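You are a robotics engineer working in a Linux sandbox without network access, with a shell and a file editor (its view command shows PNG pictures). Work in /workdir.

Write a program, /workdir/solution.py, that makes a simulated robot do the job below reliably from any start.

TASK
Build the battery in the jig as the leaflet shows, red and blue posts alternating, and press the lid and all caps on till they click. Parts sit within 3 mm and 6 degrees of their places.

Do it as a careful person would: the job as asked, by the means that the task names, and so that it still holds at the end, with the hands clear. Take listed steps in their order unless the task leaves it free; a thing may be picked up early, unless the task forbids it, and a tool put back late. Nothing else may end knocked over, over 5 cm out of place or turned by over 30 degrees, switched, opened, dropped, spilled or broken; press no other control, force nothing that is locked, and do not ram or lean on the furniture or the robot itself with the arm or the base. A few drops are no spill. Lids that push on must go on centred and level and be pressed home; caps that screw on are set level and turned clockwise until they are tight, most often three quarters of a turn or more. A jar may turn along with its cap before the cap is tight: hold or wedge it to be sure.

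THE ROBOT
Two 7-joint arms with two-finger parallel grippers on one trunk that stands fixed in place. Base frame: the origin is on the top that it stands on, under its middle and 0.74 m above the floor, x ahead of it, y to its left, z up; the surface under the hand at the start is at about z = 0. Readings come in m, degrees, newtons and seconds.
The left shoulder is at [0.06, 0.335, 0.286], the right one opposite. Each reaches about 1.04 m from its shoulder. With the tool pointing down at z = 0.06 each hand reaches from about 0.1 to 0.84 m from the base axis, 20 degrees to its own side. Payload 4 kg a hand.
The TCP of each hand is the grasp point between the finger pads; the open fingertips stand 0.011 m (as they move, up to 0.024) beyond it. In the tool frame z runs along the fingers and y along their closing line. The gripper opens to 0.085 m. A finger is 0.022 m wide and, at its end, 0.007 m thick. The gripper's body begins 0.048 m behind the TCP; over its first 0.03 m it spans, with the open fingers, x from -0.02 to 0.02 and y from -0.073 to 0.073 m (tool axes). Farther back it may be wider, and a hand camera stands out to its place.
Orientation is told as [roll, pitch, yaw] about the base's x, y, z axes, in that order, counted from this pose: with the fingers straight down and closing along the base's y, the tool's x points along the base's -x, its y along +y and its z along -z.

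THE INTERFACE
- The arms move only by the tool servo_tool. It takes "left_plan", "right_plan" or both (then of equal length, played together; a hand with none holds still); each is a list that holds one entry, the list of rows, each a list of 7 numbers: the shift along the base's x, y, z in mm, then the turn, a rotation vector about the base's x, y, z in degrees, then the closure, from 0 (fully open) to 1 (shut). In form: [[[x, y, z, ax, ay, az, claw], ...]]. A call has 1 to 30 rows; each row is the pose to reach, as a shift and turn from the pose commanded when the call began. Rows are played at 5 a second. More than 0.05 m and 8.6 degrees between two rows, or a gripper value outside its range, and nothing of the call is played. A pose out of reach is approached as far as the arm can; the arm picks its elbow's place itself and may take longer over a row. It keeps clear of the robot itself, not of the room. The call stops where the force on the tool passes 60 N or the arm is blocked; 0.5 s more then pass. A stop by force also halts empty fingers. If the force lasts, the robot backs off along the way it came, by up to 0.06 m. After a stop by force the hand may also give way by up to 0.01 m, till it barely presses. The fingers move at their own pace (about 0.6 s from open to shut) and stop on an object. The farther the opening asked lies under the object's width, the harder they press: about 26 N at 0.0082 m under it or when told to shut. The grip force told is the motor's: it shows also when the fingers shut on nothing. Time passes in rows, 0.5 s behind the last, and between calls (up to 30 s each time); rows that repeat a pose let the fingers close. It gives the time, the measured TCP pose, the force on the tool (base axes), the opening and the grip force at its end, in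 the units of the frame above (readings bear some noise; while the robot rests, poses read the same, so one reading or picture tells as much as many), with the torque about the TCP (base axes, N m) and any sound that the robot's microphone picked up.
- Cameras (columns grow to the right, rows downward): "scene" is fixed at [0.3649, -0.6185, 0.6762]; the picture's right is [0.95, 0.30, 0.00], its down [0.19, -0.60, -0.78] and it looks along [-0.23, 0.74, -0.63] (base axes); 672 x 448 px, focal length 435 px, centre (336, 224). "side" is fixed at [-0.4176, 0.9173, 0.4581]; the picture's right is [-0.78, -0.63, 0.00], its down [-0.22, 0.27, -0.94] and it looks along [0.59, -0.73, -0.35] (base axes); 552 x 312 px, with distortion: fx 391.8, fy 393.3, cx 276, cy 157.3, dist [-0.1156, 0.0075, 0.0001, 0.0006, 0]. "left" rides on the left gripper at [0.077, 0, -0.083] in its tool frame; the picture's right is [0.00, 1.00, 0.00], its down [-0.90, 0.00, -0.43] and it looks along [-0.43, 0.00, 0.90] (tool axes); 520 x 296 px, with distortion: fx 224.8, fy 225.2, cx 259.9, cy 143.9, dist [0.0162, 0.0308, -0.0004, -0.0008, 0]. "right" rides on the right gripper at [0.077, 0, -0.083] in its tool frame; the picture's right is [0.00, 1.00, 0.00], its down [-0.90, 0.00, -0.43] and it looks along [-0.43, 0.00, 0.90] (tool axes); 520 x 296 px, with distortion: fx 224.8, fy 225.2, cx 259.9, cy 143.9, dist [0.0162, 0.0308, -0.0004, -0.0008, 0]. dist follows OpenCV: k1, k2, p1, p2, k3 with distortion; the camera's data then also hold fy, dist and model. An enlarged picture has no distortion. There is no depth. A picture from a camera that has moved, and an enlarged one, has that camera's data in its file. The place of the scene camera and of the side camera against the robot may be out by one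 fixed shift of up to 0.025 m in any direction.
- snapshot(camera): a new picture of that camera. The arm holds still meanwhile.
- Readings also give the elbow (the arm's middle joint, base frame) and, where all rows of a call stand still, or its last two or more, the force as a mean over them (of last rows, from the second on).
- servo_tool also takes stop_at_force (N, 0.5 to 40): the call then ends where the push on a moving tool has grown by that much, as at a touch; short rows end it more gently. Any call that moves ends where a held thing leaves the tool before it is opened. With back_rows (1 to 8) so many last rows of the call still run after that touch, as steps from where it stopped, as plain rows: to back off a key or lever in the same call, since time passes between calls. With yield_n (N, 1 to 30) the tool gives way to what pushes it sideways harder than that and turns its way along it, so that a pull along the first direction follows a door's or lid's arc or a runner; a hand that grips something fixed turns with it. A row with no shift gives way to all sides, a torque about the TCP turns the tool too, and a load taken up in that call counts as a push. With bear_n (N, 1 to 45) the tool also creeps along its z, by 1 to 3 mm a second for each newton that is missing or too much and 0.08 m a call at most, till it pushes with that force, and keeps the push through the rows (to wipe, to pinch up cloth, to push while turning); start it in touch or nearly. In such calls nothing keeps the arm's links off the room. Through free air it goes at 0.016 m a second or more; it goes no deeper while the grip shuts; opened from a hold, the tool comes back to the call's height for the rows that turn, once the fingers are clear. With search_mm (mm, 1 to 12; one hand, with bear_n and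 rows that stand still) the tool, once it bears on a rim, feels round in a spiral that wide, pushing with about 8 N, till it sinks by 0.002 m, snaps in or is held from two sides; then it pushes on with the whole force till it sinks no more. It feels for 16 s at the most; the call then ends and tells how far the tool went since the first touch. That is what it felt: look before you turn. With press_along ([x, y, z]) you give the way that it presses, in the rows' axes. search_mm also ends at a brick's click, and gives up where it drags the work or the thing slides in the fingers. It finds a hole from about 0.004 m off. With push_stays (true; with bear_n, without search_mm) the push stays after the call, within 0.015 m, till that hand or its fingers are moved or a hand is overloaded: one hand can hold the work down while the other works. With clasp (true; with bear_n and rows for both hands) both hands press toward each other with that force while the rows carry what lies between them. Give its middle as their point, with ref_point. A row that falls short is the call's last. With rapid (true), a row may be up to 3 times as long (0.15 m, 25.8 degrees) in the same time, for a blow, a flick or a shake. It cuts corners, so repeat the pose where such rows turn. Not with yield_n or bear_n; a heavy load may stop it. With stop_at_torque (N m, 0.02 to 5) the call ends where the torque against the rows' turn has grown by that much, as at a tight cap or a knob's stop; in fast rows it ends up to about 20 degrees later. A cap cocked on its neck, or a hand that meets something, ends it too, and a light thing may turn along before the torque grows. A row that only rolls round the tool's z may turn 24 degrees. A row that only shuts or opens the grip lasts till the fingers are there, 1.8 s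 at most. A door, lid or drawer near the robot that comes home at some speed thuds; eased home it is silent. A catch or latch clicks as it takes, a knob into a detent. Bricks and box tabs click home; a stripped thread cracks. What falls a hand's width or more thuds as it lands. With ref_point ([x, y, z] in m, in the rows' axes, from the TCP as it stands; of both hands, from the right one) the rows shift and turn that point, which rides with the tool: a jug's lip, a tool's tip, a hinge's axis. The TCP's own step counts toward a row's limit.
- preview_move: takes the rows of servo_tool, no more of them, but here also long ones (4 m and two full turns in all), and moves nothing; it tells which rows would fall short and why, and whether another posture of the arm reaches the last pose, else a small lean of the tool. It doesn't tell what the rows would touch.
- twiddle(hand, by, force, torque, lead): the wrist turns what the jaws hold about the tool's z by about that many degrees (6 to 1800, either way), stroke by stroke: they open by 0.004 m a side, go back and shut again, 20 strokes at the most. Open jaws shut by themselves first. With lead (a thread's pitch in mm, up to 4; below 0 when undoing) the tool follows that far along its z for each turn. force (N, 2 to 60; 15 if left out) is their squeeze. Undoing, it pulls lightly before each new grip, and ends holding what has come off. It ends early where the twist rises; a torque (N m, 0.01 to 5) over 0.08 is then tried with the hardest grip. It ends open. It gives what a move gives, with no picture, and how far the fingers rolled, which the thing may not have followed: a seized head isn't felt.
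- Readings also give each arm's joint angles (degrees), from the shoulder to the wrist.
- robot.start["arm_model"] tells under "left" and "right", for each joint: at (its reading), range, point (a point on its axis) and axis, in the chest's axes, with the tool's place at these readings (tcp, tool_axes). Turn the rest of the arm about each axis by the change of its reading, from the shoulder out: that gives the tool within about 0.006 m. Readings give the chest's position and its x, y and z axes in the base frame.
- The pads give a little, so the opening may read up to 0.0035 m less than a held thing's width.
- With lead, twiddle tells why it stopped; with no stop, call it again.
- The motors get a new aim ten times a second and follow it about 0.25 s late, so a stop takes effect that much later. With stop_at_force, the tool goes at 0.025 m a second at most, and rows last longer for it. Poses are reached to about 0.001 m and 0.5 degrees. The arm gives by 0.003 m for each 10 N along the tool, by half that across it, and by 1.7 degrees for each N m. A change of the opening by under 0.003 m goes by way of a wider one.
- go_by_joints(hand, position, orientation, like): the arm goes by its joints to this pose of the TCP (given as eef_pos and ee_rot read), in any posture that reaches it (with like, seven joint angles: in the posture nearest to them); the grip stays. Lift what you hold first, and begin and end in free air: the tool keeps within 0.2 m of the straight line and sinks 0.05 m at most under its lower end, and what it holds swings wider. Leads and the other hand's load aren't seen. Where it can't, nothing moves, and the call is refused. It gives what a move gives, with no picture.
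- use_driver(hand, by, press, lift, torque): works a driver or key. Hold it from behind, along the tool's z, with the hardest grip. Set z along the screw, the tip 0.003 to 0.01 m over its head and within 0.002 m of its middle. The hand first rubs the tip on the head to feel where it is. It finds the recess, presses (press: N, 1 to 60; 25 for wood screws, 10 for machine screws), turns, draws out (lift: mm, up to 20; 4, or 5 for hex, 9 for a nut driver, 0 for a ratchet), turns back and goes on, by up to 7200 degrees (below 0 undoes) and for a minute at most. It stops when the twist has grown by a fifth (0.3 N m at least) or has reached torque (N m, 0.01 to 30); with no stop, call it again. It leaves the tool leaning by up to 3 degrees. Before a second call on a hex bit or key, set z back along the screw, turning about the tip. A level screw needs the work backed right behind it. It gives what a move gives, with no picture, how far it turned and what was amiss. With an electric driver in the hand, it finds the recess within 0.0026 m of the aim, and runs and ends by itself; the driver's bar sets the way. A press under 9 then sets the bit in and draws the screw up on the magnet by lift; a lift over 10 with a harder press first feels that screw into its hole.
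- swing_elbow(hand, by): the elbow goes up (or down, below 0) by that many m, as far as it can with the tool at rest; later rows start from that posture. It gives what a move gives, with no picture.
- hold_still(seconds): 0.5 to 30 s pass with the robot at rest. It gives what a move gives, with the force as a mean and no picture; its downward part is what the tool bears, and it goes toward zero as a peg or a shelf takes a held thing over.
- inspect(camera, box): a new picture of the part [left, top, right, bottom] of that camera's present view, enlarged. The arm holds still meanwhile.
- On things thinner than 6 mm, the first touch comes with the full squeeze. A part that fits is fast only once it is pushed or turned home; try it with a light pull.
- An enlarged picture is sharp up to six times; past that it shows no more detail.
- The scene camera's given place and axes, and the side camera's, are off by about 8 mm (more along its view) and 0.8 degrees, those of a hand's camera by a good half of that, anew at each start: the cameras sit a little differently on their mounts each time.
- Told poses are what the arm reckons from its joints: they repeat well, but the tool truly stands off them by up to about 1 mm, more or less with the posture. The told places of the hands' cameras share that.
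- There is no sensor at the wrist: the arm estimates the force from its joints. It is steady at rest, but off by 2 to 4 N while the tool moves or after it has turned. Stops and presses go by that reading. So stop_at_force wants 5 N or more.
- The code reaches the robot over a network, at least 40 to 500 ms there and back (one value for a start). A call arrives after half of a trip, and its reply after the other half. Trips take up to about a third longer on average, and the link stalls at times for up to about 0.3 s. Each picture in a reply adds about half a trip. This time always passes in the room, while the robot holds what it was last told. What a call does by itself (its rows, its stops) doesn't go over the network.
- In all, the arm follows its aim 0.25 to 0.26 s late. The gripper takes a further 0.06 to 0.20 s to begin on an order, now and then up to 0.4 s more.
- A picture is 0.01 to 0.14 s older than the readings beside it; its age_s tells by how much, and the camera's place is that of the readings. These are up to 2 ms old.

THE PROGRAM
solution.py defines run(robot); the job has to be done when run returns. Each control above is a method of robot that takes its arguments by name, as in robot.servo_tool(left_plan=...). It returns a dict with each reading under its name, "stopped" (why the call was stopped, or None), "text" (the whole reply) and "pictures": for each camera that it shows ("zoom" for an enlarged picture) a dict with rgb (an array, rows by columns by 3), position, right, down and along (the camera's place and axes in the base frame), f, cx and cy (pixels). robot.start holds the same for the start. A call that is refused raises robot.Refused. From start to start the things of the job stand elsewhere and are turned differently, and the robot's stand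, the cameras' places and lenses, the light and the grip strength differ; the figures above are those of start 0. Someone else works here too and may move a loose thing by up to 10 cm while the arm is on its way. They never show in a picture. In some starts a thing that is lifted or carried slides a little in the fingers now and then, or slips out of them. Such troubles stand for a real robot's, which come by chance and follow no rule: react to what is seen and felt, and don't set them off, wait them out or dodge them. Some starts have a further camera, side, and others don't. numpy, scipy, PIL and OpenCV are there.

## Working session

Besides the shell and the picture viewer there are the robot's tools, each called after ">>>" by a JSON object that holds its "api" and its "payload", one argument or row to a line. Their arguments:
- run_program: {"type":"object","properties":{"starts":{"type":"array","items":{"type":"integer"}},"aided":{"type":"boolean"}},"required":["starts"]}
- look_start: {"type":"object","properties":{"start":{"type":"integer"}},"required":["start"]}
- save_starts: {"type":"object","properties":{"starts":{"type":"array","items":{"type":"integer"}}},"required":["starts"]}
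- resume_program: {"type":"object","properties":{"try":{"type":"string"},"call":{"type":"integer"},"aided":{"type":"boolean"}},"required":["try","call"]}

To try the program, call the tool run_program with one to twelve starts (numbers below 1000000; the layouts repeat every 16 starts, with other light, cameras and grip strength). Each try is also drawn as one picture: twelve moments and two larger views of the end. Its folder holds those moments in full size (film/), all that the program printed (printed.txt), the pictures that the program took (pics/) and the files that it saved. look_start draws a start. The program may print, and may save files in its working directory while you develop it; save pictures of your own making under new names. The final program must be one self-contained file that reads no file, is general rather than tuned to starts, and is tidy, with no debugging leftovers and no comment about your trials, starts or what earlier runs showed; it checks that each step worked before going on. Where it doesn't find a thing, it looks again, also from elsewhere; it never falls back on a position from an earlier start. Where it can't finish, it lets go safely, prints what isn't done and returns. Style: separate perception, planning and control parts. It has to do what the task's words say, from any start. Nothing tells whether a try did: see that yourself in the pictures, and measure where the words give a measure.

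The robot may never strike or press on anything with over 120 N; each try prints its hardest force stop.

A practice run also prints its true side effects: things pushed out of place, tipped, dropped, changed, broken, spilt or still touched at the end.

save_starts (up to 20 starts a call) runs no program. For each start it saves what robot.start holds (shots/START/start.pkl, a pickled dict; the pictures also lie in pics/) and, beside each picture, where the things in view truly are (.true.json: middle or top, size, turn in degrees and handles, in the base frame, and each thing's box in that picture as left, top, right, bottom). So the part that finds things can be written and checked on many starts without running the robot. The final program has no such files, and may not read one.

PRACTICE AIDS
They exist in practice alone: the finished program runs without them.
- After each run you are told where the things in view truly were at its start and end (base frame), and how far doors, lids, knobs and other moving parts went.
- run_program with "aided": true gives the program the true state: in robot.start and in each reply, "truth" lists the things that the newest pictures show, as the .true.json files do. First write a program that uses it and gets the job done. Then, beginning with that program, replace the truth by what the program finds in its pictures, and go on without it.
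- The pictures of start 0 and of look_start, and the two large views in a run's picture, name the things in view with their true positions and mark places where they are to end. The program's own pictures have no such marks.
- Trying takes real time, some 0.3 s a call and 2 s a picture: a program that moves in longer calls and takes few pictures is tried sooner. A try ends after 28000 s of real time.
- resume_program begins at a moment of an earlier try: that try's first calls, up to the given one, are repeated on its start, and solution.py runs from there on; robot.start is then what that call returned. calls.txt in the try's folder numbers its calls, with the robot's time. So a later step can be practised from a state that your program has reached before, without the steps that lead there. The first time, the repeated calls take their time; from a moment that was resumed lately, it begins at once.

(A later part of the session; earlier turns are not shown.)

>>> {"api": "run_program", "payload": {
  "starts": [100,101,102,103,104,105,106,107,108,109,110,111]
}}

```text
start 100: the program ran to its end; ended at 1194 s after 513 calls; force stops 0; side effects: none; picture: runs/036_start100/film.png
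truly, at the start (base frame, m): plate group middle [0.17, 0.61, 0.05], turned -90.0 degrees; plate group middle [0.17, 0.562, 0.05], turned -90.0 degrees; plate group middle [0.17, 0.514, 0.05], turned -90.0 degrees; plate group middle [0.17, 0.466, 0.05], turned -90.0 degrees; plate group middle [0.17, 0.418, 0.05], turned -90.0 degrees; plate group middle [0.17, 0.37, 0.05], turned -90.0 degrees; cell link middle [0.306, 0.303, 0.005], turned 109.0 degrees; cell link middle [0.008, 0.177, 0.005], turned 62.0 degrees; cell link middle [0.343, 0.15, 0.005], turned 76.0 degrees; cell link middle [0.289, -0.125, 0.005], turned -169.0 degrees; cell link middle [0.354, -0.006, 0.005], turned -161.0 degrees; battery lid middle [0.395, -0.127, 0.02], turned 93.0 degrees; vent cap middle [0.144, 0.099, 0.019], turned -171.0 degrees; vent cap middle [0.223, 0.027, 0.017], turned 159.0 degrees; vent cap middle [0.286, -0.173, 0.011], turned 119.0 degrees; vent cap middle [0.06, 0.213, 0.011], turned 158.0 degrees
truly, at the end (base frame, m): plate group middle [0.199, 0.262, 0.055], turned -90.0 degrees; plate group middle [0.199, 0.213, 0.055], turned -90.0 degrees; plate group middle [0.199, 0.163, 0.055], turned -90.0 degrees; plate group middle [0.2, 0.237, 0.055], turned 90.0 degrees; plate group middle [0.199, 0.187, 0.055], turned 90.0 degrees; plate group middle [0.2, 0.139, 0.055], turned 90.0 degrees; cell link middle [0.177, 0.176, 0.091], turned 90.0 degrees; cell link middle [0.222, 0.151, 0.091], turned -90.0 degrees; cell link middle [0.222, 0.2, 0.091], turned 90.0 degrees; cell link middle [0.177, 0.225, 0.091], turned 91.0 degrees; battery lid middle [0.2, 0.2, 0.097], turned -90.0 degrees; vent cap middle [0.205, 0.212, 0.118], turned -170.0 degrees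; vent cap middle [0.205, 0.237, 0.118], turned 169.0 degrees; vent cap middle [0.206, 0.188, 0.118], turned 147.0 degrees; vent cap middle [0.206, 0.163, 0.118], turned 149.0 degrees; vent cap middle [0.205, 0.261, 0.118], turned 171.0 degrees
The battery is built.

start 101: the program ran to its end; ended at 1471 s after 592 calls; force stops 0; side effects: none; picture: runs/036_start101/film.png
truly, at the start (base frame, m): plate group middle [0.17, 0.31, 0.05], turned -90.0 degrees; plate group middle [0.17, 0.262, 0.05], turned -90.0 degrees; plate group middle [0.17, 0.214, 0.05], turned -90.0 degrees; plate group middle [0.17, 0.166, 0.05], turned -90.0 degrees; plate group middle [0.17, 0.118, 0.05], turned -90.0 degrees; plate group middle [0.17, 0.07, 0.05], turned -90.0 degrees; cell link middle [0.272, -0.439, 0.005], turned 88.0 degrees; cell link middle [0.064, -0.154, 0.005], turned -82.0 degrees; cell link middle [0.037, -0.587, 0.005], turned -106.0 degrees; cell link middle [0.216, -0.47, 0.005], turned -54.0 degrees; cell link middle [0.225, -0.353, 0.005], turned 59.0 degrees; battery lid middle [0.408, -0.42, 0.02], turned 88.0 degrees; vent cap middle [0.072, -0.019, 0.011], turned 26.0 degrees; vent cap middle [0.329, -0.192, 0.011], turned -107.0 degrees; vent cap middle [0.335, -0.148, 0.011], turned -19.0 degrees; vent cap middle [0.389, -0.277, 0.011], turned 56.0 degrees
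truly, at the end (base frame, m): plate group middle [0.201, -0.162, 0.055], turned 90.0 degrees; plate group middle [0.201, -0.113, 0.055], turned 90.0 degrees; plate group middle [0.201, -0.063, 0.055], turned 90.0 degrees; plate group middle [0.201, -0.137, 0.055], turned -90.0 degrees; plate group middle [0.201, -0.088, 0.055], turned -90.0 degrees; plate group middle [0.201, -0.039, 0.055], turned -90.0 degrees; cell link middle [0.223, -0.15, 0.091], turned 91.0 degrees; cell link middle [0.179, -0.076, 0.091], turned 90.0 degrees; cell link middle [0.178, -0.125, 0.091], turned 90.0 degrees; cell link middle [0.224, -0.051, 0.091], turned 90.0 degrees; battery lid middle [0.201, -0.101, 0.097], turned -90.0 degrees; vent cap middle [0.207, -0.162, 0.118], turned -122.0 degrees; vent cap middle [0.207, -0.088, 0.118], turned -121.0 degrees; vent cap middle [0.207, -0.064, 0.118], turned -15.0 degrees; vent cap middle [0.206, -0.039, 0.118], turned 116.0 degrees; vent cap middle [0.207, -0.113, 0.118], turned -119.0 degrees
plate group in cell 2: a plate group has slipped out of the fingers
plate group in cell 6: a plate group has slipped out of the fingers
plate group in cell 6: a plate group has slipped out of the fingers
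plate group in cell 6: a plate group has been slid out of a corner
plate group in cell 6: a plate group has been slid out of a corner
plate group in cell 6: a plate group has been slid out of a corner
plate group in cell 6: a plate group has been slid out of a corner
plate group in cell 6: a plate group has been slid out of a corner
blue terminal cap: a blue terminal cap has slipped out of the fingers
The battery is built.

start 102: the program ran to its end; ended at 980 s after 463 calls; force stops 0; side effects: none; picture: runs/036_start102/film.png
truly, at the start (base frame, m): plate group middle [0.17, 0.21, 0.05], turned -90.0 degrees; plate group middle [0.17, 0.162, 0.05], turned -90.0 degrees; plate group middle [0.17, 0.114, 0.05], turned -90.0 degrees; plate group middle [0.17, 0.066, 0.05], turned -90.0 degrees; plate group middle [0.17, 0.018, 0.05], turned -90.0 degrees; plate group middle [0.17, -0.03, 0.05], turned -90.0 degrees; cell link middle [0.32, -0.31, 0.005], turned 168.0 degrees; cell link middle [0.164, -0.426, 0.005], turned 155.0 degrees; cell link middle [0.074, -0.141, 0.005], turned -59.0 degrees; cell link middle [0.317, -0.2, 0.005], turned -122.0 degrees; cell link middle [0.042, -0.246, 0.005], turned -94.0 degrees; battery lid middle [0.334, -0.56, 0.02], turned -68.0 degrees; vent cap middle [0.026, -0.171, 0.011], turned 165.0 degrees; vent cap middle [0.203, -0.631, 0.011], turned 95.0 degrees; vent cap middle [0.139, -0.684, 0.011], turned -153.0 degrees; vent cap middle [0.027, -0.627, 0.011], turned 14.0 degrees
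truly, at the end (base frame, m): plate group middle [0.2, -0.261, 0.055], turned 90.0 degrees; plate group middle [0.2, -0.212, 0.055], turned 90.0 degrees; plate group middle [0.201, -0.163, 0.055], turned 90.0 degrees; plate group middle [0.201, -0.236, 0.055], turned -90.0 degrees; plate group middle [0.2, -0.187, 0.055], turned -90.0 degrees; plate group middle [0.201, -0.139, 0.055], turned -90.0 degrees; cell link middle [0.223, -0.2, 0.091], turned 89.0 degrees; cell link middle [0.178, -0.225, 0.091], turned 89.0 degrees; cell link middle [0.223, -0.151, 0.091], turned -90.0 degrees; cell link middle [0.179, -0.176, 0.091], turned -90.0 degrees; battery lid middle [0.201, -0.2, 0.097], turned -90.0 degrees; vent cap middle [0.207, -0.188, 0.118], turned 148.0 degrees; vent cap middle [0.207, -0.163, 0.118], turned 89.0 degrees; vent cap middle [0.207, -0.212, 0.118], turned 94.0 degrees; red terminal cover middle [0.171, -0.139, 0.115], turned -125.0 degrees; blue terminal cover middle [0.171, -0.261, 0.115], turned -32.0 degrees
The battery is built.

start 103: the program ran to its end; ended at 1314 s after 548 calls; force stops 0; side effects: nb group0 on the floor; picture: runs/036_start103/film.png
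truly, at the start (base frame, m): plate group middle [0.17, 0.21, 0.05], turned -90.0 degrees; plate group middle [0.17, 0.162, 0.05], turned -90.0 degrees; plate group middle [0.17, 0.114, 0.05], turned -90.0 degrees; plate group middle [0.17, 0.066, 0.05], turned -90.0 degrees; plate group middle [0.17, 0.018, 0.05], turned -90.0 degrees; plate group middle [0.17, -0.03, 0.05], turned -90.0 degrees; cell link middle [0.19, -0.576, 0.005], turned 109.0 degrees; cell link middle [0.116, -0.094, 0.01], turned -57.0 degrees; cell link middle [0.315, -0.28, 0.005], turned -79.0 degrees; cell link middle [0.052, -0.183, 0.005], turned -2.0 degrees; cell link middle [0.202, -0.49, 0.005], turned -90.0 degrees; battery lid middle [0.275, -0.522, 0.02], turned -88.0 degrees; vent cap middle [0.088, -0.252, 0.011], turned -155.0 degrees; vent cap middle [0.048, -0.691, 0.011], turned -89.0 degrees; vent cap middle [0.102, -0.416, 0.011], turned -148.0 degrees; vent cap middle [0.436, -0.515, 0.011], turned -85.0 degrees
truly, at the end (base frame, m): plate group middle [0.34, -0.174, -0.7], turned 53.0 degrees; plate group middle [0.2, -0.211, 0.055], turned 90.0 degrees; plate group middle [0.199, -0.163, 0.055], turned 90.0 degrees; plate group middle [0.2, -0.236, 0.055], turned -90.0 degrees; plate group middle [0.2, -0.187, 0.055], turned -90.0 degrees; plate group middle [0.2, -0.138, 0.055], turned -90.0 degrees; cell link middle [0.19, -0.576, 0.005], turned 109.0 degrees; cell link middle [0.116, -0.094, 0.01], turned -57.0 degrees; cell link middle [0.315, -0.28, 0.005], turned -79.0 degrees; cell link middle [0.052, -0.183, 0.005], turned -2.0 degrees; cell link middle [0.202, -0.49, 0.005], turned -90.0 degrees; battery lid middle [0.275, -0.522, 0.02], turned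 -88.0 degrees; vent cap middle [0.088, -0.252, 0.011], turned -155.0 degrees; vent cap middle [0.048, -0.691, 0.011], turned -89.0 degrees; vent cap middle [0.102, -0.416, 0.011], turned -148.0 degrees; vent cap middle [0.436, -0.515, 0.011], turned -85.0 degrees
plate group in cell 6: a plate group has slipped out of the fingers
plate group in cell 6: a plate group has slipped out of the fingers
Stopped: no plate group is to be seen.
Not done: plate group in cell 6, cell link 1-2, cell link 3-4, cell link 5-6, cell link 2-3, cell link 4-5, lid, vent cap of cell 1, vent cap of cell 2, vent cap of cell 3, vent cap of cell 4, vent cap of cell 5, vent cap of cell 6, red terminal cap, blue terminal cap.

start 104: the program ran to its end; ended at 1443 s after 529 calls; force stops 0; side effects: none; picture: runs/036_start104/film.png
truly, at the start (base frame, m): plate group middle [0.17, 0.61, 0.05], turned -90.0 degrees; plate group middle [0.17, 0.562, 0.05], turned -90.0 degrees; plate group middle [0.17, 0.514, 0.05], turned -90.0 degrees; plate group middle [0.17, 0.466, 0.05], turned -90.0 degrees; plate group middle [0.17, 0.418, 0.05], turned -90.0 degrees; plate group middle [0.17, 0.37, 0.05], turned -90.0 degrees; cell link middle [0.023, -0.202, 0.005], turned -153.0 degrees; cell link middle [0.307, 0.201, 0.005], turned -87.0 degrees; cell link middle [0.004, -0.148, 0.005], turned -37.0 degrees; cell link middle [0.154, -0.254, 0.008], turned -80.0 degrees; cell link middle [0.353, -0.059, 0.005], turned 155.0 degrees; battery lid middle [0.375, -0.213, 0.02], turned 10.0 degrees; vent cap middle [0.263, 0.033, 0.017], turned -71.0 degrees; vent cap middle [0.057, 0.193, 0.011], turned -100.0 degrees; vent cap middle [0.224, -0.066, 0.011],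 turned 27.0 degrees; vent cap middle [0.004, 0.115, 0.011], turned 113.0 degrees
truly, at the end (base frame, m): plate group middle [0.2, 0.262, 0.055], turned -90.0 degrees; plate group middle [0.2, 0.213, 0.055], turned -90.0 degrees; plate group middle [0.201, 0.163, 0.055], turned -90.0 degrees; plate group middle [0.2, 0.237, 0.055], turned 90.0 degrees; plate group middle [0.201, 0.188, 0.055], turned 90.0 degrees; plate group middle [0.201, 0.14, 0.055], turned 90.0 degrees; cell link middle [0.223, 0.201, 0.091], turned 90.0 degrees; cell link middle [0.178, 0.226, 0.091], turned 90.0 degrees; cell link middle [0.223, 0.25, 0.091], turned -90.0 degrees; battery lid middle [0.2, 0.201, 0.097], turned -90.0 degrees; vent cap middle [0.206, 0.213, 0.118], turned -56.0 degrees; vent cap middle [0.206, 0.188, 0.118], turned -123.0 degrees; vent cap middle [0.206, 0.164, 0.118], turned 45.0 degrees; vent cap middle [0.206, 0.237, 0.118], turned 87.0 degrees; vent cap middle [0.206, 0.139, 0.118], turned -82.0 degrees; vent cap middle [0.206, 0.262, 0.118], turned -170.0 degrees
The battery is built.

start 105: the program ran to its end; ended at 1107 s after 520 calls; force stops 0; side effects: none; picture: runs/036_start105/film.png
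truly, at the start (base frame, m): plate group middle [0.17, 0.31, 0.05], turned -90.0 degrees; plate group middle [0.17, 0.262, 0.05], turned -90.0 degrees; plate group middle [0.17, 0.214, 0.05], turned -90.0 degrees; plate group middle [0.17, 0.166, 0.05], turned -90.0 degrees; plate group middle [0.17, 0.118, 0.05], turned -90.0 degrees; plate group middle [0.17, 0.07, 0.05], turned -90.0 degrees; cell link middle [0.144, -0.225, 0.008], turned 172.0 degrees; cell link middle [0.307, 0.057, 0.005], turned -12.0 degrees; cell link middle [0.042, -0.127, 0.005], turned -58.0 degrees; cell link middle [0.225, -0.232, 0.008], turned 178.0 degrees; cell link middle [0.32, -0.098, 0.005], turned -60.0 degrees; battery lid middle [0.348, -0.52, 0.02], turned 120.0 degrees; vent cap middle [0.281, -0.163, 0.011], turned 149.0 degrees; vent cap middle [0.024, -0.461, 0.011], turned 4.0 degrees; vent cap middle [0.347, -0.232, 0.011], turned 98.0 degrees; vent cap middle [0.139, -0.307, 0.017], turned 99.0 degrees
truly, at the end (base frame, m): plate group middle [0.2, -0.161, 0.055], turned 90.0 degrees; plate group middle [0.199, -0.112, 0.055], turned 90.0 degrees; plate group middle [0.2, -0.064, 0.055], turned 90.0 degrees; plate group middle [0.2, -0.137, 0.055], turned -90.0 degrees; plate group middle [0.2, -0.087, 0.055], turned -90.0 degrees; plate group middle [0.2, -0.039, 0.055], turned -90.0 degrees; cell link middle [0.222, -0.1, 0.091], turned -91.0 degrees; cell link middle [0.178, -0.076, 0.091], turned 90.0 degrees; cell link middle [0.222, -0.149, 0.091], turned -91.0 degrees; battery lid middle [0.2, -0.1, 0.097], turned -90.0 degrees; vent cap middle [0.206, -0.039, 0.118], turned 140.0 degrees; vent cap middle [0.206, -0.137, 0.118], turned 166.0 degrees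; vent cap middle [0.206, -0.161, 0.118], turned -27.0 degrees; vent cap middle [0.206, -0.112, 0.118], turned 27.0 degrees; vent cap middle [0.206, -0.063, 0.118], turned 6.0 degrees; vent cap middle [0.206, -0.088, 0.118], turned 126.0 degrees
vent cap of cell 1: a vent cap has gone
The battery is built.

start 106: the program ran to its end; ended at 1024 s after 485 calls; force stops 0; side effects: none; picture: runs/036_start106/film.png
truly, at the start (base frame, m): plate group middle [0.17, 0.21, 0.05], turned -90.0 degrees; plate group middle [0.17, 0.162, 0.05], turned -90.0 degrees; plate group middle [0.17, 0.114, 0.05], turned -90.0 degrees; plate group middle [0.17, 0.066, 0.05], turned -90.0 degrees; plate group middle [0.17, 0.018, 0.05], turned -90.0 degrees; plate group middle [0.17, -0.03, 0.05], turned -90.0 degrees; cell link middle [0.31, -0.273, 0.005], turned -35.0 degrees; cell link middle [0.178, -0.083, 0.01], turned 83.0 degrees; cell link middle [0.241, -0.483, 0.005], turned -132.0 degrees; cell link middle [0.012, -0.63, 0.005], turned -28.0 degrees; cell link middle [0.014, -0.164, 0.005], turned 144.0 degrees; battery lid middle [0.274, -0.669, 0.02], turned 88.0 degrees; vent cap middle [0.095, -0.196, 0.011], turned 13.0 degrees; vent cap middle [0.232, -0.55, 0.011], turned -139.0 degrees; vent cap middle [0.089, -0.267, 0.011], turned 98.0 degrees; vent cap middle [0.322, -0.324, 0.011], turned -34.0 degrees
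truly, at the end (base frame, m): plate group middle [0.2, -0.261, 0.055], turned 90.0 degrees; plate group middle [0.2, -0.212, 0.055], turned 90.0 degrees; plate group middle [0.2, -0.163, 0.055], turned 90.0 degrees; plate group middle [0.199, -0.236, 0.055], turned -90.0 degrees; plate group middle [0.201, -0.187, 0.055], turned -90.0 degrees; plate group middle [0.2, -0.138, 0.055], turned -90.0 degrees; cell link middle [0.223, -0.2, 0.091], turned -90.0 degrees; cell link middle [0.222, -0.249, 0.091], turned -90.0 degrees; cell link middle [0.177, -0.225, 0.091], turned -90.0 degrees; cell link middle [0.178, -0.175, 0.091], turned 90.0 degrees; cell link middle [0.223, -0.151, 0.091], turned -90.0 degrees; battery lid middle [0.2, -0.2, 0.097], turned -90.0 degrees; vent cap middle [0.206, -0.163, 0.118], turned 65.0 degrees; vent cap middle [0.206, -0.212, 0.118], turned -56.0 degrees; vent cap middle [0.206, -0.261, 0.118], turned -12.0 degrees; vent cap middle [0.206, -0.139, 0.118], turned -41.0 degrees
vent cap of cell 6: a vent cap has slipped out of the fingers
The battery is built.

start 107: the program ran to its end; ended at 1418 s after 519 calls; force stops 0; side effects: none; picture: runs/036_start107/film.png
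truly, at the start (base frame, m): plate group middle [0.17, 0.61, 0.05], turned -90.0 degrees; plate group middle [0.17, 0.562, 0.05], turned -90.0 degrees; plate group middle [0.17, 0.514, 0.05], turned -90.0 degrees; plate group middle [0.17, 0.466, 0.05], turned -90.0 degrees; plate group middle [0.17, 0.418, 0.05], turned -90.0 degrees; plate group middle [0.17, 0.37, 0.05], turned -90.0 degrees; cell link middle [0.091, 0.119, 0.005], turned -157.0 degrees; cell link middle [0.057, 0.232, 0.005], turned 0.0 degrees; cell link middle [0.333, 0.268, 0.005], turned 128.0 degrees; cell link middle [0.048, 0.173, 0.005], turned -140.0 degrees; cell link middle [0.295, 0.331, 0.005], turned -20.0 degrees; battery lid middle [0.269, -0.124, 0.02], turned -90.0 degrees; vent cap middle [0.355, -0.065, 0.011], turned -101.0 degrees; vent cap middle [-0.003, -0.217, 0.011], turned 115.0 degrees; vent cap middle [0.305, 0.158, 0.011], turned 94.0 degrees; vent cap middle [0.037, -0.194, 0.011], turned 68.0 degrees
truly, at the end (base frame, m): plate group middle [0.2, 0.262, 0.055], turned -90.0 degrees; plate group middle [0.2, 0.213, 0.055], turned -90.0 degrees; plate group middle [0.201, 0.164, 0.055], turned -90.0 degrees; plate group middle [0.2, 0.237, 0.055], turned 90.0 degrees; plate group middle [0.201, 0.189, 0.055], turned 90.0 degrees; plate group middle [0.2, 0.139, 0.055], turned 90.0 degrees; cell link middle [0.222, 0.152, 0.091], turned 91.0 degrees; cell link middle [0.178, 0.176, 0.091], turned -89.0 degrees; cell link middle [0.222, 0.25, 0.091], turned 90.0 degrees; cell link middle [0.222, 0.201, 0.091], turned -90.0 degrees; cell link middle [0.178, 0.225, 0.091], turned -90.0 degrees; battery lid middle [0.2, 0.201, 0.097], turned -90.0 degrees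; vent cap middle [0.206, 0.213, 0.118], turned -71.0 degrees; vent cap middle [0.206, 0.14, 0.118], turned -166.0 degrees; vent cap middle [0.206, 0.238, 0.118], turned 150.0 degrees; vent cap middle [0.206, 0.164, 0.118], turned 148.0 degrees
The battery is built.

start 108: the program ran to its end; ended at 15 s after 6 calls; force stops 0; side effects: none; picture: runs/036_start108/film.png
truly, at the start (base frame, m): plate group middle [0.17, 0.21, 0.05], turned -90.0 degrees; plate group middle [0.17, 0.162, 0.05], turned -90.0 degrees; plate group middle [0.17, 0.114, 0.05], turned -90.0 degrees; plate group middle [0.17, 0.066, 0.05], turned -90.0 degrees; plate group middle [0.17, 0.018, 0.05], turned -90.0 degrees; plate group middle [0.17, -0.03, 0.05], turned -90.0 degrees; cell link middle [0.244, -0.375, 0.019], turned 46.0 degrees; cell link middle [0.199, -0.503, 0.005], turned 46.0 degrees; cell link middle [0.168, -0.32, 0.008], turned -171.0 degrees; cell link middle [0.0, -0.573, 0.005], turned 135.0 degrees; cell link middle [0.358, -0.267, 0.005], turned 175.0 degrees; battery lid middle [0.338, -0.509, 0.02], turned -175.0 degrees; vent cap middle [0.094, -0.22, 0.011], turned 147.0 degrees; vent cap middle [0.039, -0.196, 0.011], turned 107.0 degrees; vent cap middle [0.019, -0.674, 0.011], turned 125.0 degrees; vent cap middle [0.124, -0.73, 0.011], turned -98.0 degrees
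truly, at the end (base frame, m): plate group middle [0.17, 0.21, 0.05], turned -90.0 degrees; plate group middle [0.17, 0.162, 0.05], turned -90.0 degrees; plate group middle [0.17, 0.114, 0.05], turned -90.0 degrees; plate group middle [0.17, 0.066, 0.05], turned -90.0 degrees; plate group middle [0.17, 0.018, 0.05], turned -90.0 degrees; plate group middle [0.17, -0.03, 0.05], turned -90.0 degrees; cell link middle [0.244, -0.375, 0.019], turned 46.0 degrees; cell link middle [0.199, -0.503, 0.005], turned 46.0 degrees; cell link middle [0.168, -0.32, 0.008], turned -171.0 degrees; cell link middle [0.0, -0.573, 0.005], turned 135.0 degrees; cell link middle [0.358, -0.267, 0.005], turned 175.0 degrees; battery lid middle [0.338, -0.509, 0.02], turned -175.0 degrees; vent cap middle [0.094, -0.22, 0.011], turned 147.0 degrees; vent cap middle [0.039, -0.196, 0.011], turned 107.0 degrees; vent cap middle [0.019, -0.674, 0.011], turned 125.0 degrees; vent cap middle [0.124, -0.73, 0.011], turned -98.0 degrees
Stopped: the left arm was held up: out of reach.
Not done: plate group in cell 1, plate group in cell 3, plate group in cell 5, plate group in cell 2, plate group in cell 4, plate group in cell 6, cell link 1-2, cell link 3-4, cell link 5-6, cell link 2-3, cell link 4-5, lid, vent cap of cell 1, vent cap of cell 2, vent cap of cell 3, vent cap of cell 4, vent cap of cell 5, vent cap of cell 6, red terminal cap, blue terminal cap.

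start 109: the program ran to its end; ended at 1192 s after 512 calls; force stops 0; side effects: none; picture: runs/036_start109/film.png
truly, at the start (base frame, m): plate group middle [0.17, 0.31, 0.05], turned -90.0 degrees; plate group middle [0.17, 0.262, 0.05], turned -90.0 degrees; plate group middle [0.17, 0.214, 0.05], turned -90.0 degrees; plate group middle [0.17, 0.166, 0.05], turned -90.0 degrees; plate group middle [0.17, 0.118, 0.05], turned -90.0 degrees; plate group middle [0.17, 0.07, 0.05], turned -90.0 degrees; cell link middle [0.295, -0.335, 0.005], turned 68.0 degrees; cell link middle [0.078, -0.14, 0.005], turned 63.0 degrees; cell link middle [0.219, 0.019, 0.01], turned -45.0 degrees; cell link middle [0.022, -0.145, 0.005], turned -113.0 degrees; cell link middle [0.302, 0.06, 0.005], turned -51.0 degrees; battery lid middle [0.392, -0.447, 0.02], turned 19.0 degrees; vent cap middle [0.237, -0.362, 0.011], turned -156.0 degrees; vent cap middle [0.135, -0.274, 0.017], turned 97.0 degrees; vent cap middle [0.022, -0.4, 0.011], turned -32.0 degrees; vent cap middle [0.267, -0.469, 0.011], turned 129.0 degrees
truly, at the end (base frame, m): plate group middle [0.2, -0.162, 0.055], turned 90.0 degrees; plate group middle [0.2, -0.112, 0.055], turned 90.0 degrees; plate group middle [0.201, -0.064, 0.055], turned 90.0 degrees; plate group middle [0.2, -0.136, 0.055], turned -90.0 degrees; plate group middle [0.201, -0.089, 0.055], turned -90.0 degrees; plate group middle [0.2, -0.038, 0.055], turned -90.0 degrees; cell link middle [0.223, -0.101, 0.091], turned 89.0 degrees; cell link middle [0.178, -0.077, 0.091], turned 90.0 degrees; cell link middle [0.222, -0.051, 0.091], turned -89.0 degrees; battery lid middle [0.2, -0.1, 0.097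], turned -90.0 degrees; vent cap middle [0.206, -0.137, 0.118], turned -12.0 degrees; vent cap middle [0.206, -0.112, 0.118], turned 128.0 degrees; vent cap middle [0.206, -0.161, 0.118], turned 84.0 degrees; vent cap middle [0.206, -0.039, 0.118], turned -141.0 degrees; vent cap middle [0.206, -0.088, 0.118], turned 22.0 degrees; vent cap middle [0.206, -0.063, 0.118], turned 127.0 degrees
plate group in cell 2: a plate group has slipped out of the fingers
vent cap of cell 1: a vent cap is not where it was
vent cap of cell 5: a vent cap has slipped out of the fingers
The battery is built.

start 110: the program ran to its end; ended at 1549 s after 698 calls; force stops 0; side effects: none; picture: runs/036_start110/film.png
truly, at the start (base frame, m): plate group middle [0.17, 0.31, 0.05], turned -90.0 degrees; plate group middle [0.17, 0.262, 0.05], turned -90.0 degrees; plate group middle [0.17, 0.214, 0.05], turned -90.0 degrees; plate group middle [0.17, 0.166, 0.05], turned -90.0 degrees; plate group middle [0.17, 0.118, 0.05], turned -90.0 degrees; plate group middle [0.17, 0.07, 0.05], turned -90.0 degrees; cell link middle [0.307, -0.257, 0.013], turned 157.0 degrees; cell link middle [0.134, -0.066, 0.013], turned -90.0 degrees; cell link middle [0.369, -0.478, 0.005], turned 136.0 degrees; cell link middle [0.033, -0.086, 0.005], turned 55.0 degrees; cell link middle [0.087, -0.585, 0.005], turned -17.0 degrees; battery lid middle [0.269, -0.419, 0.02], turned -90.0 degrees; vent cap middle [0.302, -0.151, 0.011], turned -57.0 degrees; vent cap middle [0.086, -0.063, 0.011], turned 21.0 degrees; vent cap middle [0.018, -0.221, 0.011], turned -60.0 degrees; vent cap middle [0.157, -0.219, 0.009], turned -3.0 degrees
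truly, at the end (base frame, m): plate group middle [0.201, -0.162, 0.055], turned 90.0 degrees; plate group middle [0.201, -0.112, 0.055], turned 90.0 degrees; plate group middle [0.2, -0.063, 0.055], turned 90.0 degrees; plate group middle [0.201, -0.137, 0.055], turned -90.0 degrees; plate group middle [0.201, -0.088, 0.055], turned -90.0 degrees; plate group middle [0.2, -0.039, 0.055], turned -90.0 degrees; cell link middle [0.179, -0.124, 0.091], turned -89.0 degrees; cell link middle [0.223, -0.051, 0.091], turned 91.0 degrees; cell link middle [0.223, -0.149, 0.091], turned 90.0 degrees; cell link middle [0.223, -0.1, 0.091], turned -89.0 degrees; battery lid middle [0.2, -0.1, 0.097], turned -90.0 degrees; vent cap middle [0.206, -0.064, 0.118], turned -126.0 degrees; vent cap middle [0.207, -0.137, 0.118], turned -28.0 degrees; vent cap middle [0.207, -0.113, 0.118], turned 50.0 degrees; vent cap middle [0.207, -0.162, 0.118], turned -78.0 degrees; vent cap middle [0.206, -0.039, 0.118], turned 76.0 degrees
plate group in cell 3: a plate group has slipped out of the fingers
plate group in cell 3: a plate group has slipped out of the fingers
cell link 1-2: a cell link has slipped out of the fingers
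cell link 3-4: a cell link has slipped out of the fingers
cell link 2-3: a cell link is not where it was
cell link 2-3: a cell link has slipped out of the fingers
lid: a lid has slipped out of the fingers
blue terminal cap: a blue terminal cap has slipped out of the fingers
blue terminal cap: a blue terminal cap has slipped out of the fingers
The battery is built.

start 111: the program ran to its end; ended at 1059 s after 513 calls; force stops 0; side effects: none; picture: runs/036_start111/film.png
truly, at the start (base frame, m): plate group middle [0.17, 0.21, 0.05], turned -90.0 degrees; plate group middle [0.17, 0.162, 0.05], turned -90.0 degrees; plate group middle [0.17, 0.114, 0.05], turned -90.0 degrees; plate group middle [0.17, 0.066, 0.05], turned -90.0 degrees; plate group middle [0.17, 0.018, 0.05], turned -90.0 degrees; plate group middle [0.17, -0.03, 0.05], turned -90.0 degrees; cell link middle [0.295, -0.075, 0.005], turned -63.0 degrees; cell link middle [0.359, -0.356, 0.005], turned -142.0 degrees; cell link middle [0.317, -0.258, 0.005], turned 42.0 degrees; cell link middle [0.024, -0.185, 0.005], turned -3.0 degrees; cell link middle [0.07, -0.126, 0.005], turned -156.0 degrees; battery lid middle [0.24, -0.516, 0.02], turned 102.0 degrees; vent cap middle [0.031, -0.611, 0.011], turned -172.0 degrees; vent cap middle [0.146, -0.417, 0.014], turned 73.0 degrees; vent cap middle [0.211, -0.721, 0.011], turned 19.0 degrees; vent cap middle [0.354, -0.526, 0.011], turned -106.0 degrees
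truly, at the end (base frame, m): plate group middle [0.201, -0.261, 0.055], turned 90.0 degrees; plate group middle [0.201, -0.211, 0.055], turned 90.0 degrees; plate group middle [0.2, -0.163, 0.055], turned 90.0 degrees; plate group middle [0.201, -0.236, 0.055], turned -90.0 degrees; plate group middle [0.2, -0.187, 0.055], turned -90.0 degrees; plate group middle [0.201, -0.138, 0.055], turned -90.0 degrees; cell link middle [0.179, -0.175, 0.091], turned -90.0 degrees; cell link middle [0.179, -0.224, 0.091], turned -90.0 degrees; cell link middle [0.223, -0.199, 0.091], turned 91.0 degrees; cell link middle [0.223, -0.249, 0.091], turned 90.0 degrees; cell link middle [0.223, -0.151, 0.091], turned -90.0 degrees; battery lid middle [0.201, -0.2, 0.097], turned -90.0 degrees; vent cap middle [0.207, -0.188, 0.118], turned 13.0 degrees; vent cap middle [0.207, -0.261, 0.118], turned -124.0 degrees; vent cap middle [0.207, -0.163, 0.118], turned 96.0 degrees; vent cap middle [0.207, -0.139, 0.118], turned -73.0 degrees
plate group in cell 6: a plate group has slipped out of the fingers
vent cap of cell 3: a vent cap has slipped out of the fingers
The battery is built.
```

```bash
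cd /workdir && cat runs/036_start108/log.txt | cut -c1-400 | head -50; cat runs/036_start108/printed.txt; cat runs/036_start108/calls.txt | cut -c1-300
```

```text
2s #1   reply [0.5356, -0.0929, 0.3439] F [0.9, 0.7, -0.9] w 0.0852 left hand out of reach, approached as far as the arm can: row 3 (row 3: joint 4, 6 at its end (1 is at the shoulder); short by 0.016 m and 0.0 degrees)
2s #1 __init__ TROUBLE the left arm was held up: out of reach 
Traceback (most recent call last):
  File "solution.py", line 2243, in run
    pilot.get_ready()
    ~~~~~~~~~~~~~~~^^
  File "solution.py", line 1735, in get_ready
    arm.glide(moved(arm.tool, (self.HIGH - arm.tool[2, 3]) * UP))
    ~~~~~~~~~^^^^^^^^^^^^^^^^^^^^^^^^^^^^^^^^^^^^^^^^^^^^^^^^^^^^
  File "solution.py", line 1637, in glide
    self.follow(between(self.tool, pose, np.linspace(0, 1, 200)))
    ~~~~~~~~~~~^^^^^^^^^^^^^^^^^^^^^^^^^^^^^^^^^^^^^^^^^^^^^^^^^^
  File "solution.py", line 1632, in follow
    raise Trouble(f"the {self.side} arm was held up: {reply['stopped'] or 'out of reach'}")
<run_path>.Trouble: the left arm was held up: out of reach

10s #4   swing_elbow left [-39.2, 21.6, 32.3, 74.2, -11.2, 87.4, 148.9]
10s #4 go left [289.9 727.9 350.0 yaw -78.7 tilt 179.8] q [-39  22  32  74 -11  87 149] 
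15s #6   swing_elbow right [-43.0, 21.0, 26.5, 74.1, -9.2, 86.9, -141.7]
15s #6 go right [290.1 -728.7 350.2 yaw 149.9 tilt 180.0] q [ -43   21   26   74   -9   87 -142] 
15s #6 END cpu 1
Stopped: the left arm was held up: out of reach.
Not done: plate group in cell 1, plate group in cell 3, plate group in cell 5, plate group in cell 2, plate group in cell 4, plate group in cell 6, cell link 1-2, cell link 3-4, cell link 5-6, cell link 2-3, cell link 4-5, lid, vent cap of cell 1, vent cap of cell 2, vent cap of cell 3, vent cap of cell 4, vent cap of cell 5, vent cap of cell 6, red terminal cap, blue terminal cap.
1 1.5 s servo_tool
2 5.9 s servo_tool
3 9.3 s servo_tool
4 10.2 s swing_elbow
5 12.7 s servo_tool
6 14.8 s swing_elbow
```

```bash
cd /workdir && cat src/e_control.py
```

```text
# ======================================================================================================
# Control
# ======================================================================================================

FINGERS_DOWN = np.diag([-1.0, 1.0, -1.0])
EMPTY = 1.2 * MM
CLICKS = {'snap': 1, 'click': 1, 'pop': -1}


class Trouble(Exception):
    """A step did not go as planned."""


class Lost(Trouble):
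    """A part is not where it was believed to be."""

    def __init__(self, part, how):
        super().__init__(f'a {part.kind.name} {how}')
        self.part = part


class Arm:
    """The motions and readings of one arm. Its strain is how far the commanded place lies beyond the measured one."""

    def __init__(self, robot, side):
        self.robot, self.side = robot, side
        axes = robot.start['arm_model'][side]['point']
        self.chain = Chain(np.add(robot.start['chest position'], [*axes[0][:2], axes[1][2]]))
        self.opening = OPEN
        self.load, self.hold = None, None
        self.shunned, self.clicks = [], 0
        self.read(robot.start)
        self.camera = Camera(robot.start['pictures'][side], self.tool)

    def read(self, reply):
        position, angles, elbow, self.joints, self.force, self.width = (
            reply[f'{self.side}_{name}']
            for name in ('eef_pos', 'ee_rot', 'elbow', 'joint angles', 'ft_force', 'grip_width'))
        self.tool = frame(position, Rotation.from_euler('xyz', angles, degrees=True).as_matrix() @ FINGERS_DOWN)
        self.elbow, self.strain = np.array(elbow), np.zeros(3)
        self.clicks += sum(value * str(reply.get('heard')).count(sound) for sound, value in CLICKS.items())
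        return reply

    @property
    def posture(self):
        return self.chain.posture(self.tool, self.chain.outward * self.joints[6] / 2)

    def hand(self):
        """The boxes of the hand and of what it holds, in the tool's frame."""
        boxes = hand_boxes(min(self.width, OPEN), 0.0)
        return np.concatenate([boxes, placed(self.hold, self.load.kind.boxes)]) if self.load else boxes

    def body(self, pieces=None):
        return self.chain.body(self.tool, self.hand()[:pieces], self.elbow)

    def play(self, poses, **options):
        turns = Rotation.from_matrix(poses[:, :3, :3] @ self.tool[:3, :3].T).as_rotvec(degrees=True)
        closure = max(1 - self.opening / OPEN, 0)
        rows = np.c_[(poses[:, :3, 3] - self.tool[:3, 3] - self.strain) / MM, turns, np.full(len(poses), closure)]
        reply = self.read(self.robot.servo_tool(**{f'{self.side}_plan': [rows.tolist()]}, **options))
        if 'stop_at_force' in options and not reply['stopped'] and norm(self.force) > 10:
            self.strain = poses[-1, :3, 3] - self.tool[:3, 3]
        if self.load and 'left the tool' in str(reply['stopped']):
            self.read(self.robot.hold_still(seconds=0.5))
        if self.load:
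            self.load.pose = self.tool @ self.hold
            if self.width < EMPTY:
                part, self.load = self.load, None
                raise Lost(part, 'has slipped out of the fingers')
        return reply

    def follow(self, way):
        """Moves along closely spaced poses, with a gentle start and end."""
        stride = 0.035 if self.load else 0.044
        effort = np.r_[0, np.cumsum(np.maximum(distance(way[1:], way[:-1]) / stride,
                                               turn_between(way[1:], way[:-1]) / 7.5) + 1e-9)]
        ends = np.linspace(0, effort[-1], int(effort[-1] / 22) + 2)
        for first, last in zip(ends, ends[1:]):
            count = int(last - first) + 1
            marks = first + (last - first) * np.r_[(np.arange(count) + 0.5) / count, 1, 1]
            reply = self.play(way[np.minimum(np.searchsorted(effort, marks), len(way) - 1)])
            if reply['stopped'] or 'out of reach' in reply['text']:
                raise Trouble(f"the {self.side} arm was held up: {reply['stopped'] or 'out of reach'}")
            if last < ends[-1]:
                self.raise_elbow()

    def glide(self, pose):
        self.follow(between(self.tool, pose, np.linspace(0, 1, 200)))

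    def feel(self, *poses, force=6.0, then_down=0.0):
        """Moves slowly through some poses, and on downwards more slowly still. Tells whether a touch ended that."""
        rows = []
        for a, b in zip((self.tool, *poses), poses):
            count = min(int(distance(a, b) / (5 * MM) + turn_between(a, b) / 4) + 1, 16 // len(poses))
            rows += list(between(a, b, np.arange(1, count + 1) / count))
        last = rows[-1] if rows else self.tool
        rows += [moved(last, -down * UP) for down in np.linspace(0, then_down, int(then_down / (1.6 * MM)) + 2)[1:]]
        reply = self.play(np.array(rows), stop_at_force=force)
        if 'out of reach' in reply['text']:
            raise Trouble(f'the {self.side} arm cannot reach that far')
        return bool(reply['stopped'])

    def push(self, force):
        """Bears down, from a touch, so slowly that the force (N) is hardly overshot."""
        depths = np.linspace(0, 0.012 + 0.4 * MM * force, 31)[1:, None]
        self.play(moved(self.tool, -depths * UP), stop_at_force=min(force, 40))

    def feel_round(self, force):
        """Bears down and feels round for the hole or the post."""
        self.play(np.array([self.tool] * 3), bear_n=force, search_mm=4, press_along=[0, 0, -1])

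    def set_fingers(self, opening):
        self.opening = opening
        self.play(np.array([self.tool] * 2))

    def let_go(self, opening):
        self.load = None
        self.set_fingers(opening)

    def set_down(self):
        """Lowers what the hand holds till it bears, lets go of it and draws back."""
        while not self.feel(moved(self.tool, -0.06 * UP)):
            if self.tool[2, 3] < 0:
                raise Trouble('there is nothing to set the part down on')
        self.let_go(self.width + 0.015)
        self.glide(self.tool @ BACK @ BACK)

    def raise_elbow(self, beyond=30):
        """Brings the elbow back to the top where it has wandered."""
        if abs(self.joints[2]) > beyond and self.posture[1] > 8:
            with contextlib.suppress(self.robot.Refused):
                self.read(self.robot.swing_elbow(hand=self.side, by=0.3))

    def unwind(self, pose):
        """Goes by the joints to the standard posture for a pose."""
        posture, sense = self.chain.posture(pose), self.chain.outward
        like = np.insert(posture * [-sense, 1, 1, sense, 1, sense], 2, 0.0)
        angles = Rotation.from_matrix(pose[:3, :3] @ FINGERS_DOWN).as_euler('xyz', degrees=True)
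        self.read(self.robot.go_by_joints(hand=self.side, position=pose[:3, 3].tolist(),
                                          orientation=angles.tolist(), like=like.tolist()))

    def picture(self, point=None, radius=None):
        """The hand camera's whole view, or the part of it round a point."""
        half = middle = self.camera.size / 2
        if point is not None:
            (pixel,), (depth,) = self.camera.pixels(self.tool, point[None])
            ratio = norm(point - self.camera.lens(self.tool)[:3, 3]) / depth
            half = middle * np.clip(radius * ratio * self.camera.focal / depth / middle[1], 1 / 6, 1)
            middle = np.clip(pixel, half, self.camera.size - half)
        corners = np.rint(np.r_[middle - half, middle + half]).astype(int)
        return self.robot.inspect(camera=self.side, box=corners.tolist())['pictures']['zoom']


class Pilot:
    """Moves the two arms round the things on the bench and round each other."""

    HIGH = 0.36

    def __init__(self, robot, bench):
        self.robot, self.bench = robot, bench
        self.arms = [Arm(robot, 'left'), Arm(robot, 'right')]
        self.busy = self.arms[0]

    @property
    def clicks(self):
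        """How many parts have been heard to click home and not to come loose again."""
        return sum(arm.clicks for arm in self.arms)

    def other(self, arm):
        return self.arms[arm is self.arms[0]]

    def space(self, arm, *without, parked=True):
        """The arm's room, with the other arm parked or as it stands."""
        other = self.other(arm)
        berth = other.chain.parked()
        body = other.chain.body(berth, OPEN_HAND) if parked and distance(other.tool, berth) > 0.01 else other.body()
        obstacles = np.concatenate([self.bench.boxes(arm.load, other.load, *without), self.bench.fence(), body])
        return Space(arm.chain, obstacles, self.bench.hazards(), arm.posture, arm.shunned)

    def spaces(self, *without):
        return [self.space(arm, *without) for arm in self.arms]

    def get_ready(self):
        for arm in self.arms:
            if arm.tool[2, 3] < self.HIGH:
                arm.glide(moved(arm.tool, (self.HIGH - arm.tool[2, 3]) * UP))
            if arm.joints[1] > 0:
                arm.raise_elbow()
        for arm in self.arms:
            if abs(arm.joints[2]) > 30 or arm.chain.slack(arm.posture) < 0:
                arm.unwind(arm.chain.parked(-arm.chain.outward * np.clip(arm.joints[6], -120, 120)))

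    def go(self, arm, goal):
        for last_try in (False, True):
            way = self.space(arm, parked=False).route(goal, arm.hand())
            if way is None and arm.tool[2, 3] < self.HIGH / 2:
                arm.feel(arm.tool @ BACK)
            if way is None:
                raise Trouble(f'the {arm.side} arm finds no way')
            try:
                arm.follow(way)
                return arm.raise_elbow()
            except Trouble as trouble:
                if last_try or 'out of reach' not in str(trouble):
                    raise
                arm.raise_elbow(beyond=5)

    def park(self, arm):
        goal = arm.chain.parked(-np.clip(arm.posture[5], -150, 150))
        if distance(arm.tool, goal) > 0.01:
            self.go(arm, goal)

    def travel(self, arm, goal):
        """Takes an arm to a pose; the other one first parks if it is anywhere near the way."""
        chain, other = arm.chain, self.other(arm)
        elbows, tools = chain.forward(np.linspace(arm.posture, chain.posture(goal), 12))
        swept = np.concatenate([chain.links(elbows, tools), placed(tools, arm.hand())], 1)
        if gaps(swept, other.body()[len(COLUMN):], 0.15).min() < 0.15:
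            self.park(other)
        self.busy = arm
        self.go(arm, goal)

    def reach_viewpoint(self, arm, tool):
        """Takes an open hand to a pose. Tells whether it got there."""
        arm.opening = OPEN
        with contextlib.suppress(Trouble), self.visit(arm, tool, tool):
            return True
        return False

    @contextlib.contextmanager
    def visit(self, arm, tool, start):
        """Takes an arm to the start of its work at a tool pose. On trouble it draws back there and shuns that pose."""
        arrived = False
        try:
            self.travel(arm, start)
            arrived = True
            yield
        except Trouble as trouble:
            if not isinstance(trouble, Lost):
                arm.shunned.append(tool)
            if arrived and distance(arm.tool, start) > 5 * MM:
                arm.glide(start)
            raise

    def set_aside(self, arm):
        """Sets down a part, however it is held, at a roomy place if the arm gets to one. Gives the part."""
        part, space = arm.load, self.space(arm)
        tools = np.reshape([moved(ALL_ROUND @ frame(rotation=FINGERS_DOWN), point + 0.14 * UP)
                            for point in roomy_places(part.kind, self.bench, [space])], (-1, 4, 4))
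        tools = tools[space.clearance(tools, arm.hand(), 0.02) > 0.01]
        with contextlib.suppress(Trouble):
            if len(tools):
                self.travel(arm, tools[arm.chain.seconds(arm.chain.posture(tools), space.now).argmin()])
        if arm.load:
            arm.set_down()
        return part

    def withdraw(self):
        """Sets down whatever is still held and takes the hands away."""
        for arm in sorted(self.arms, key=lambda arm: arm is not self.busy):
            with contextlib.suppress(Trouble, self.robot.Refused):
                if arm.load:
                    self.set_aside(arm)
            with contextlib.suppress(Trouble, self.robot.Refused):
                self.park(arm)

    def look(self, arm, point=None, radius=None):
        robot = np.concatenate([arm.body(len(FINGERS)), self.other(arm).body()])
        return View(arm.picture(point, radius), arm.camera, arm.tool, robot)
```

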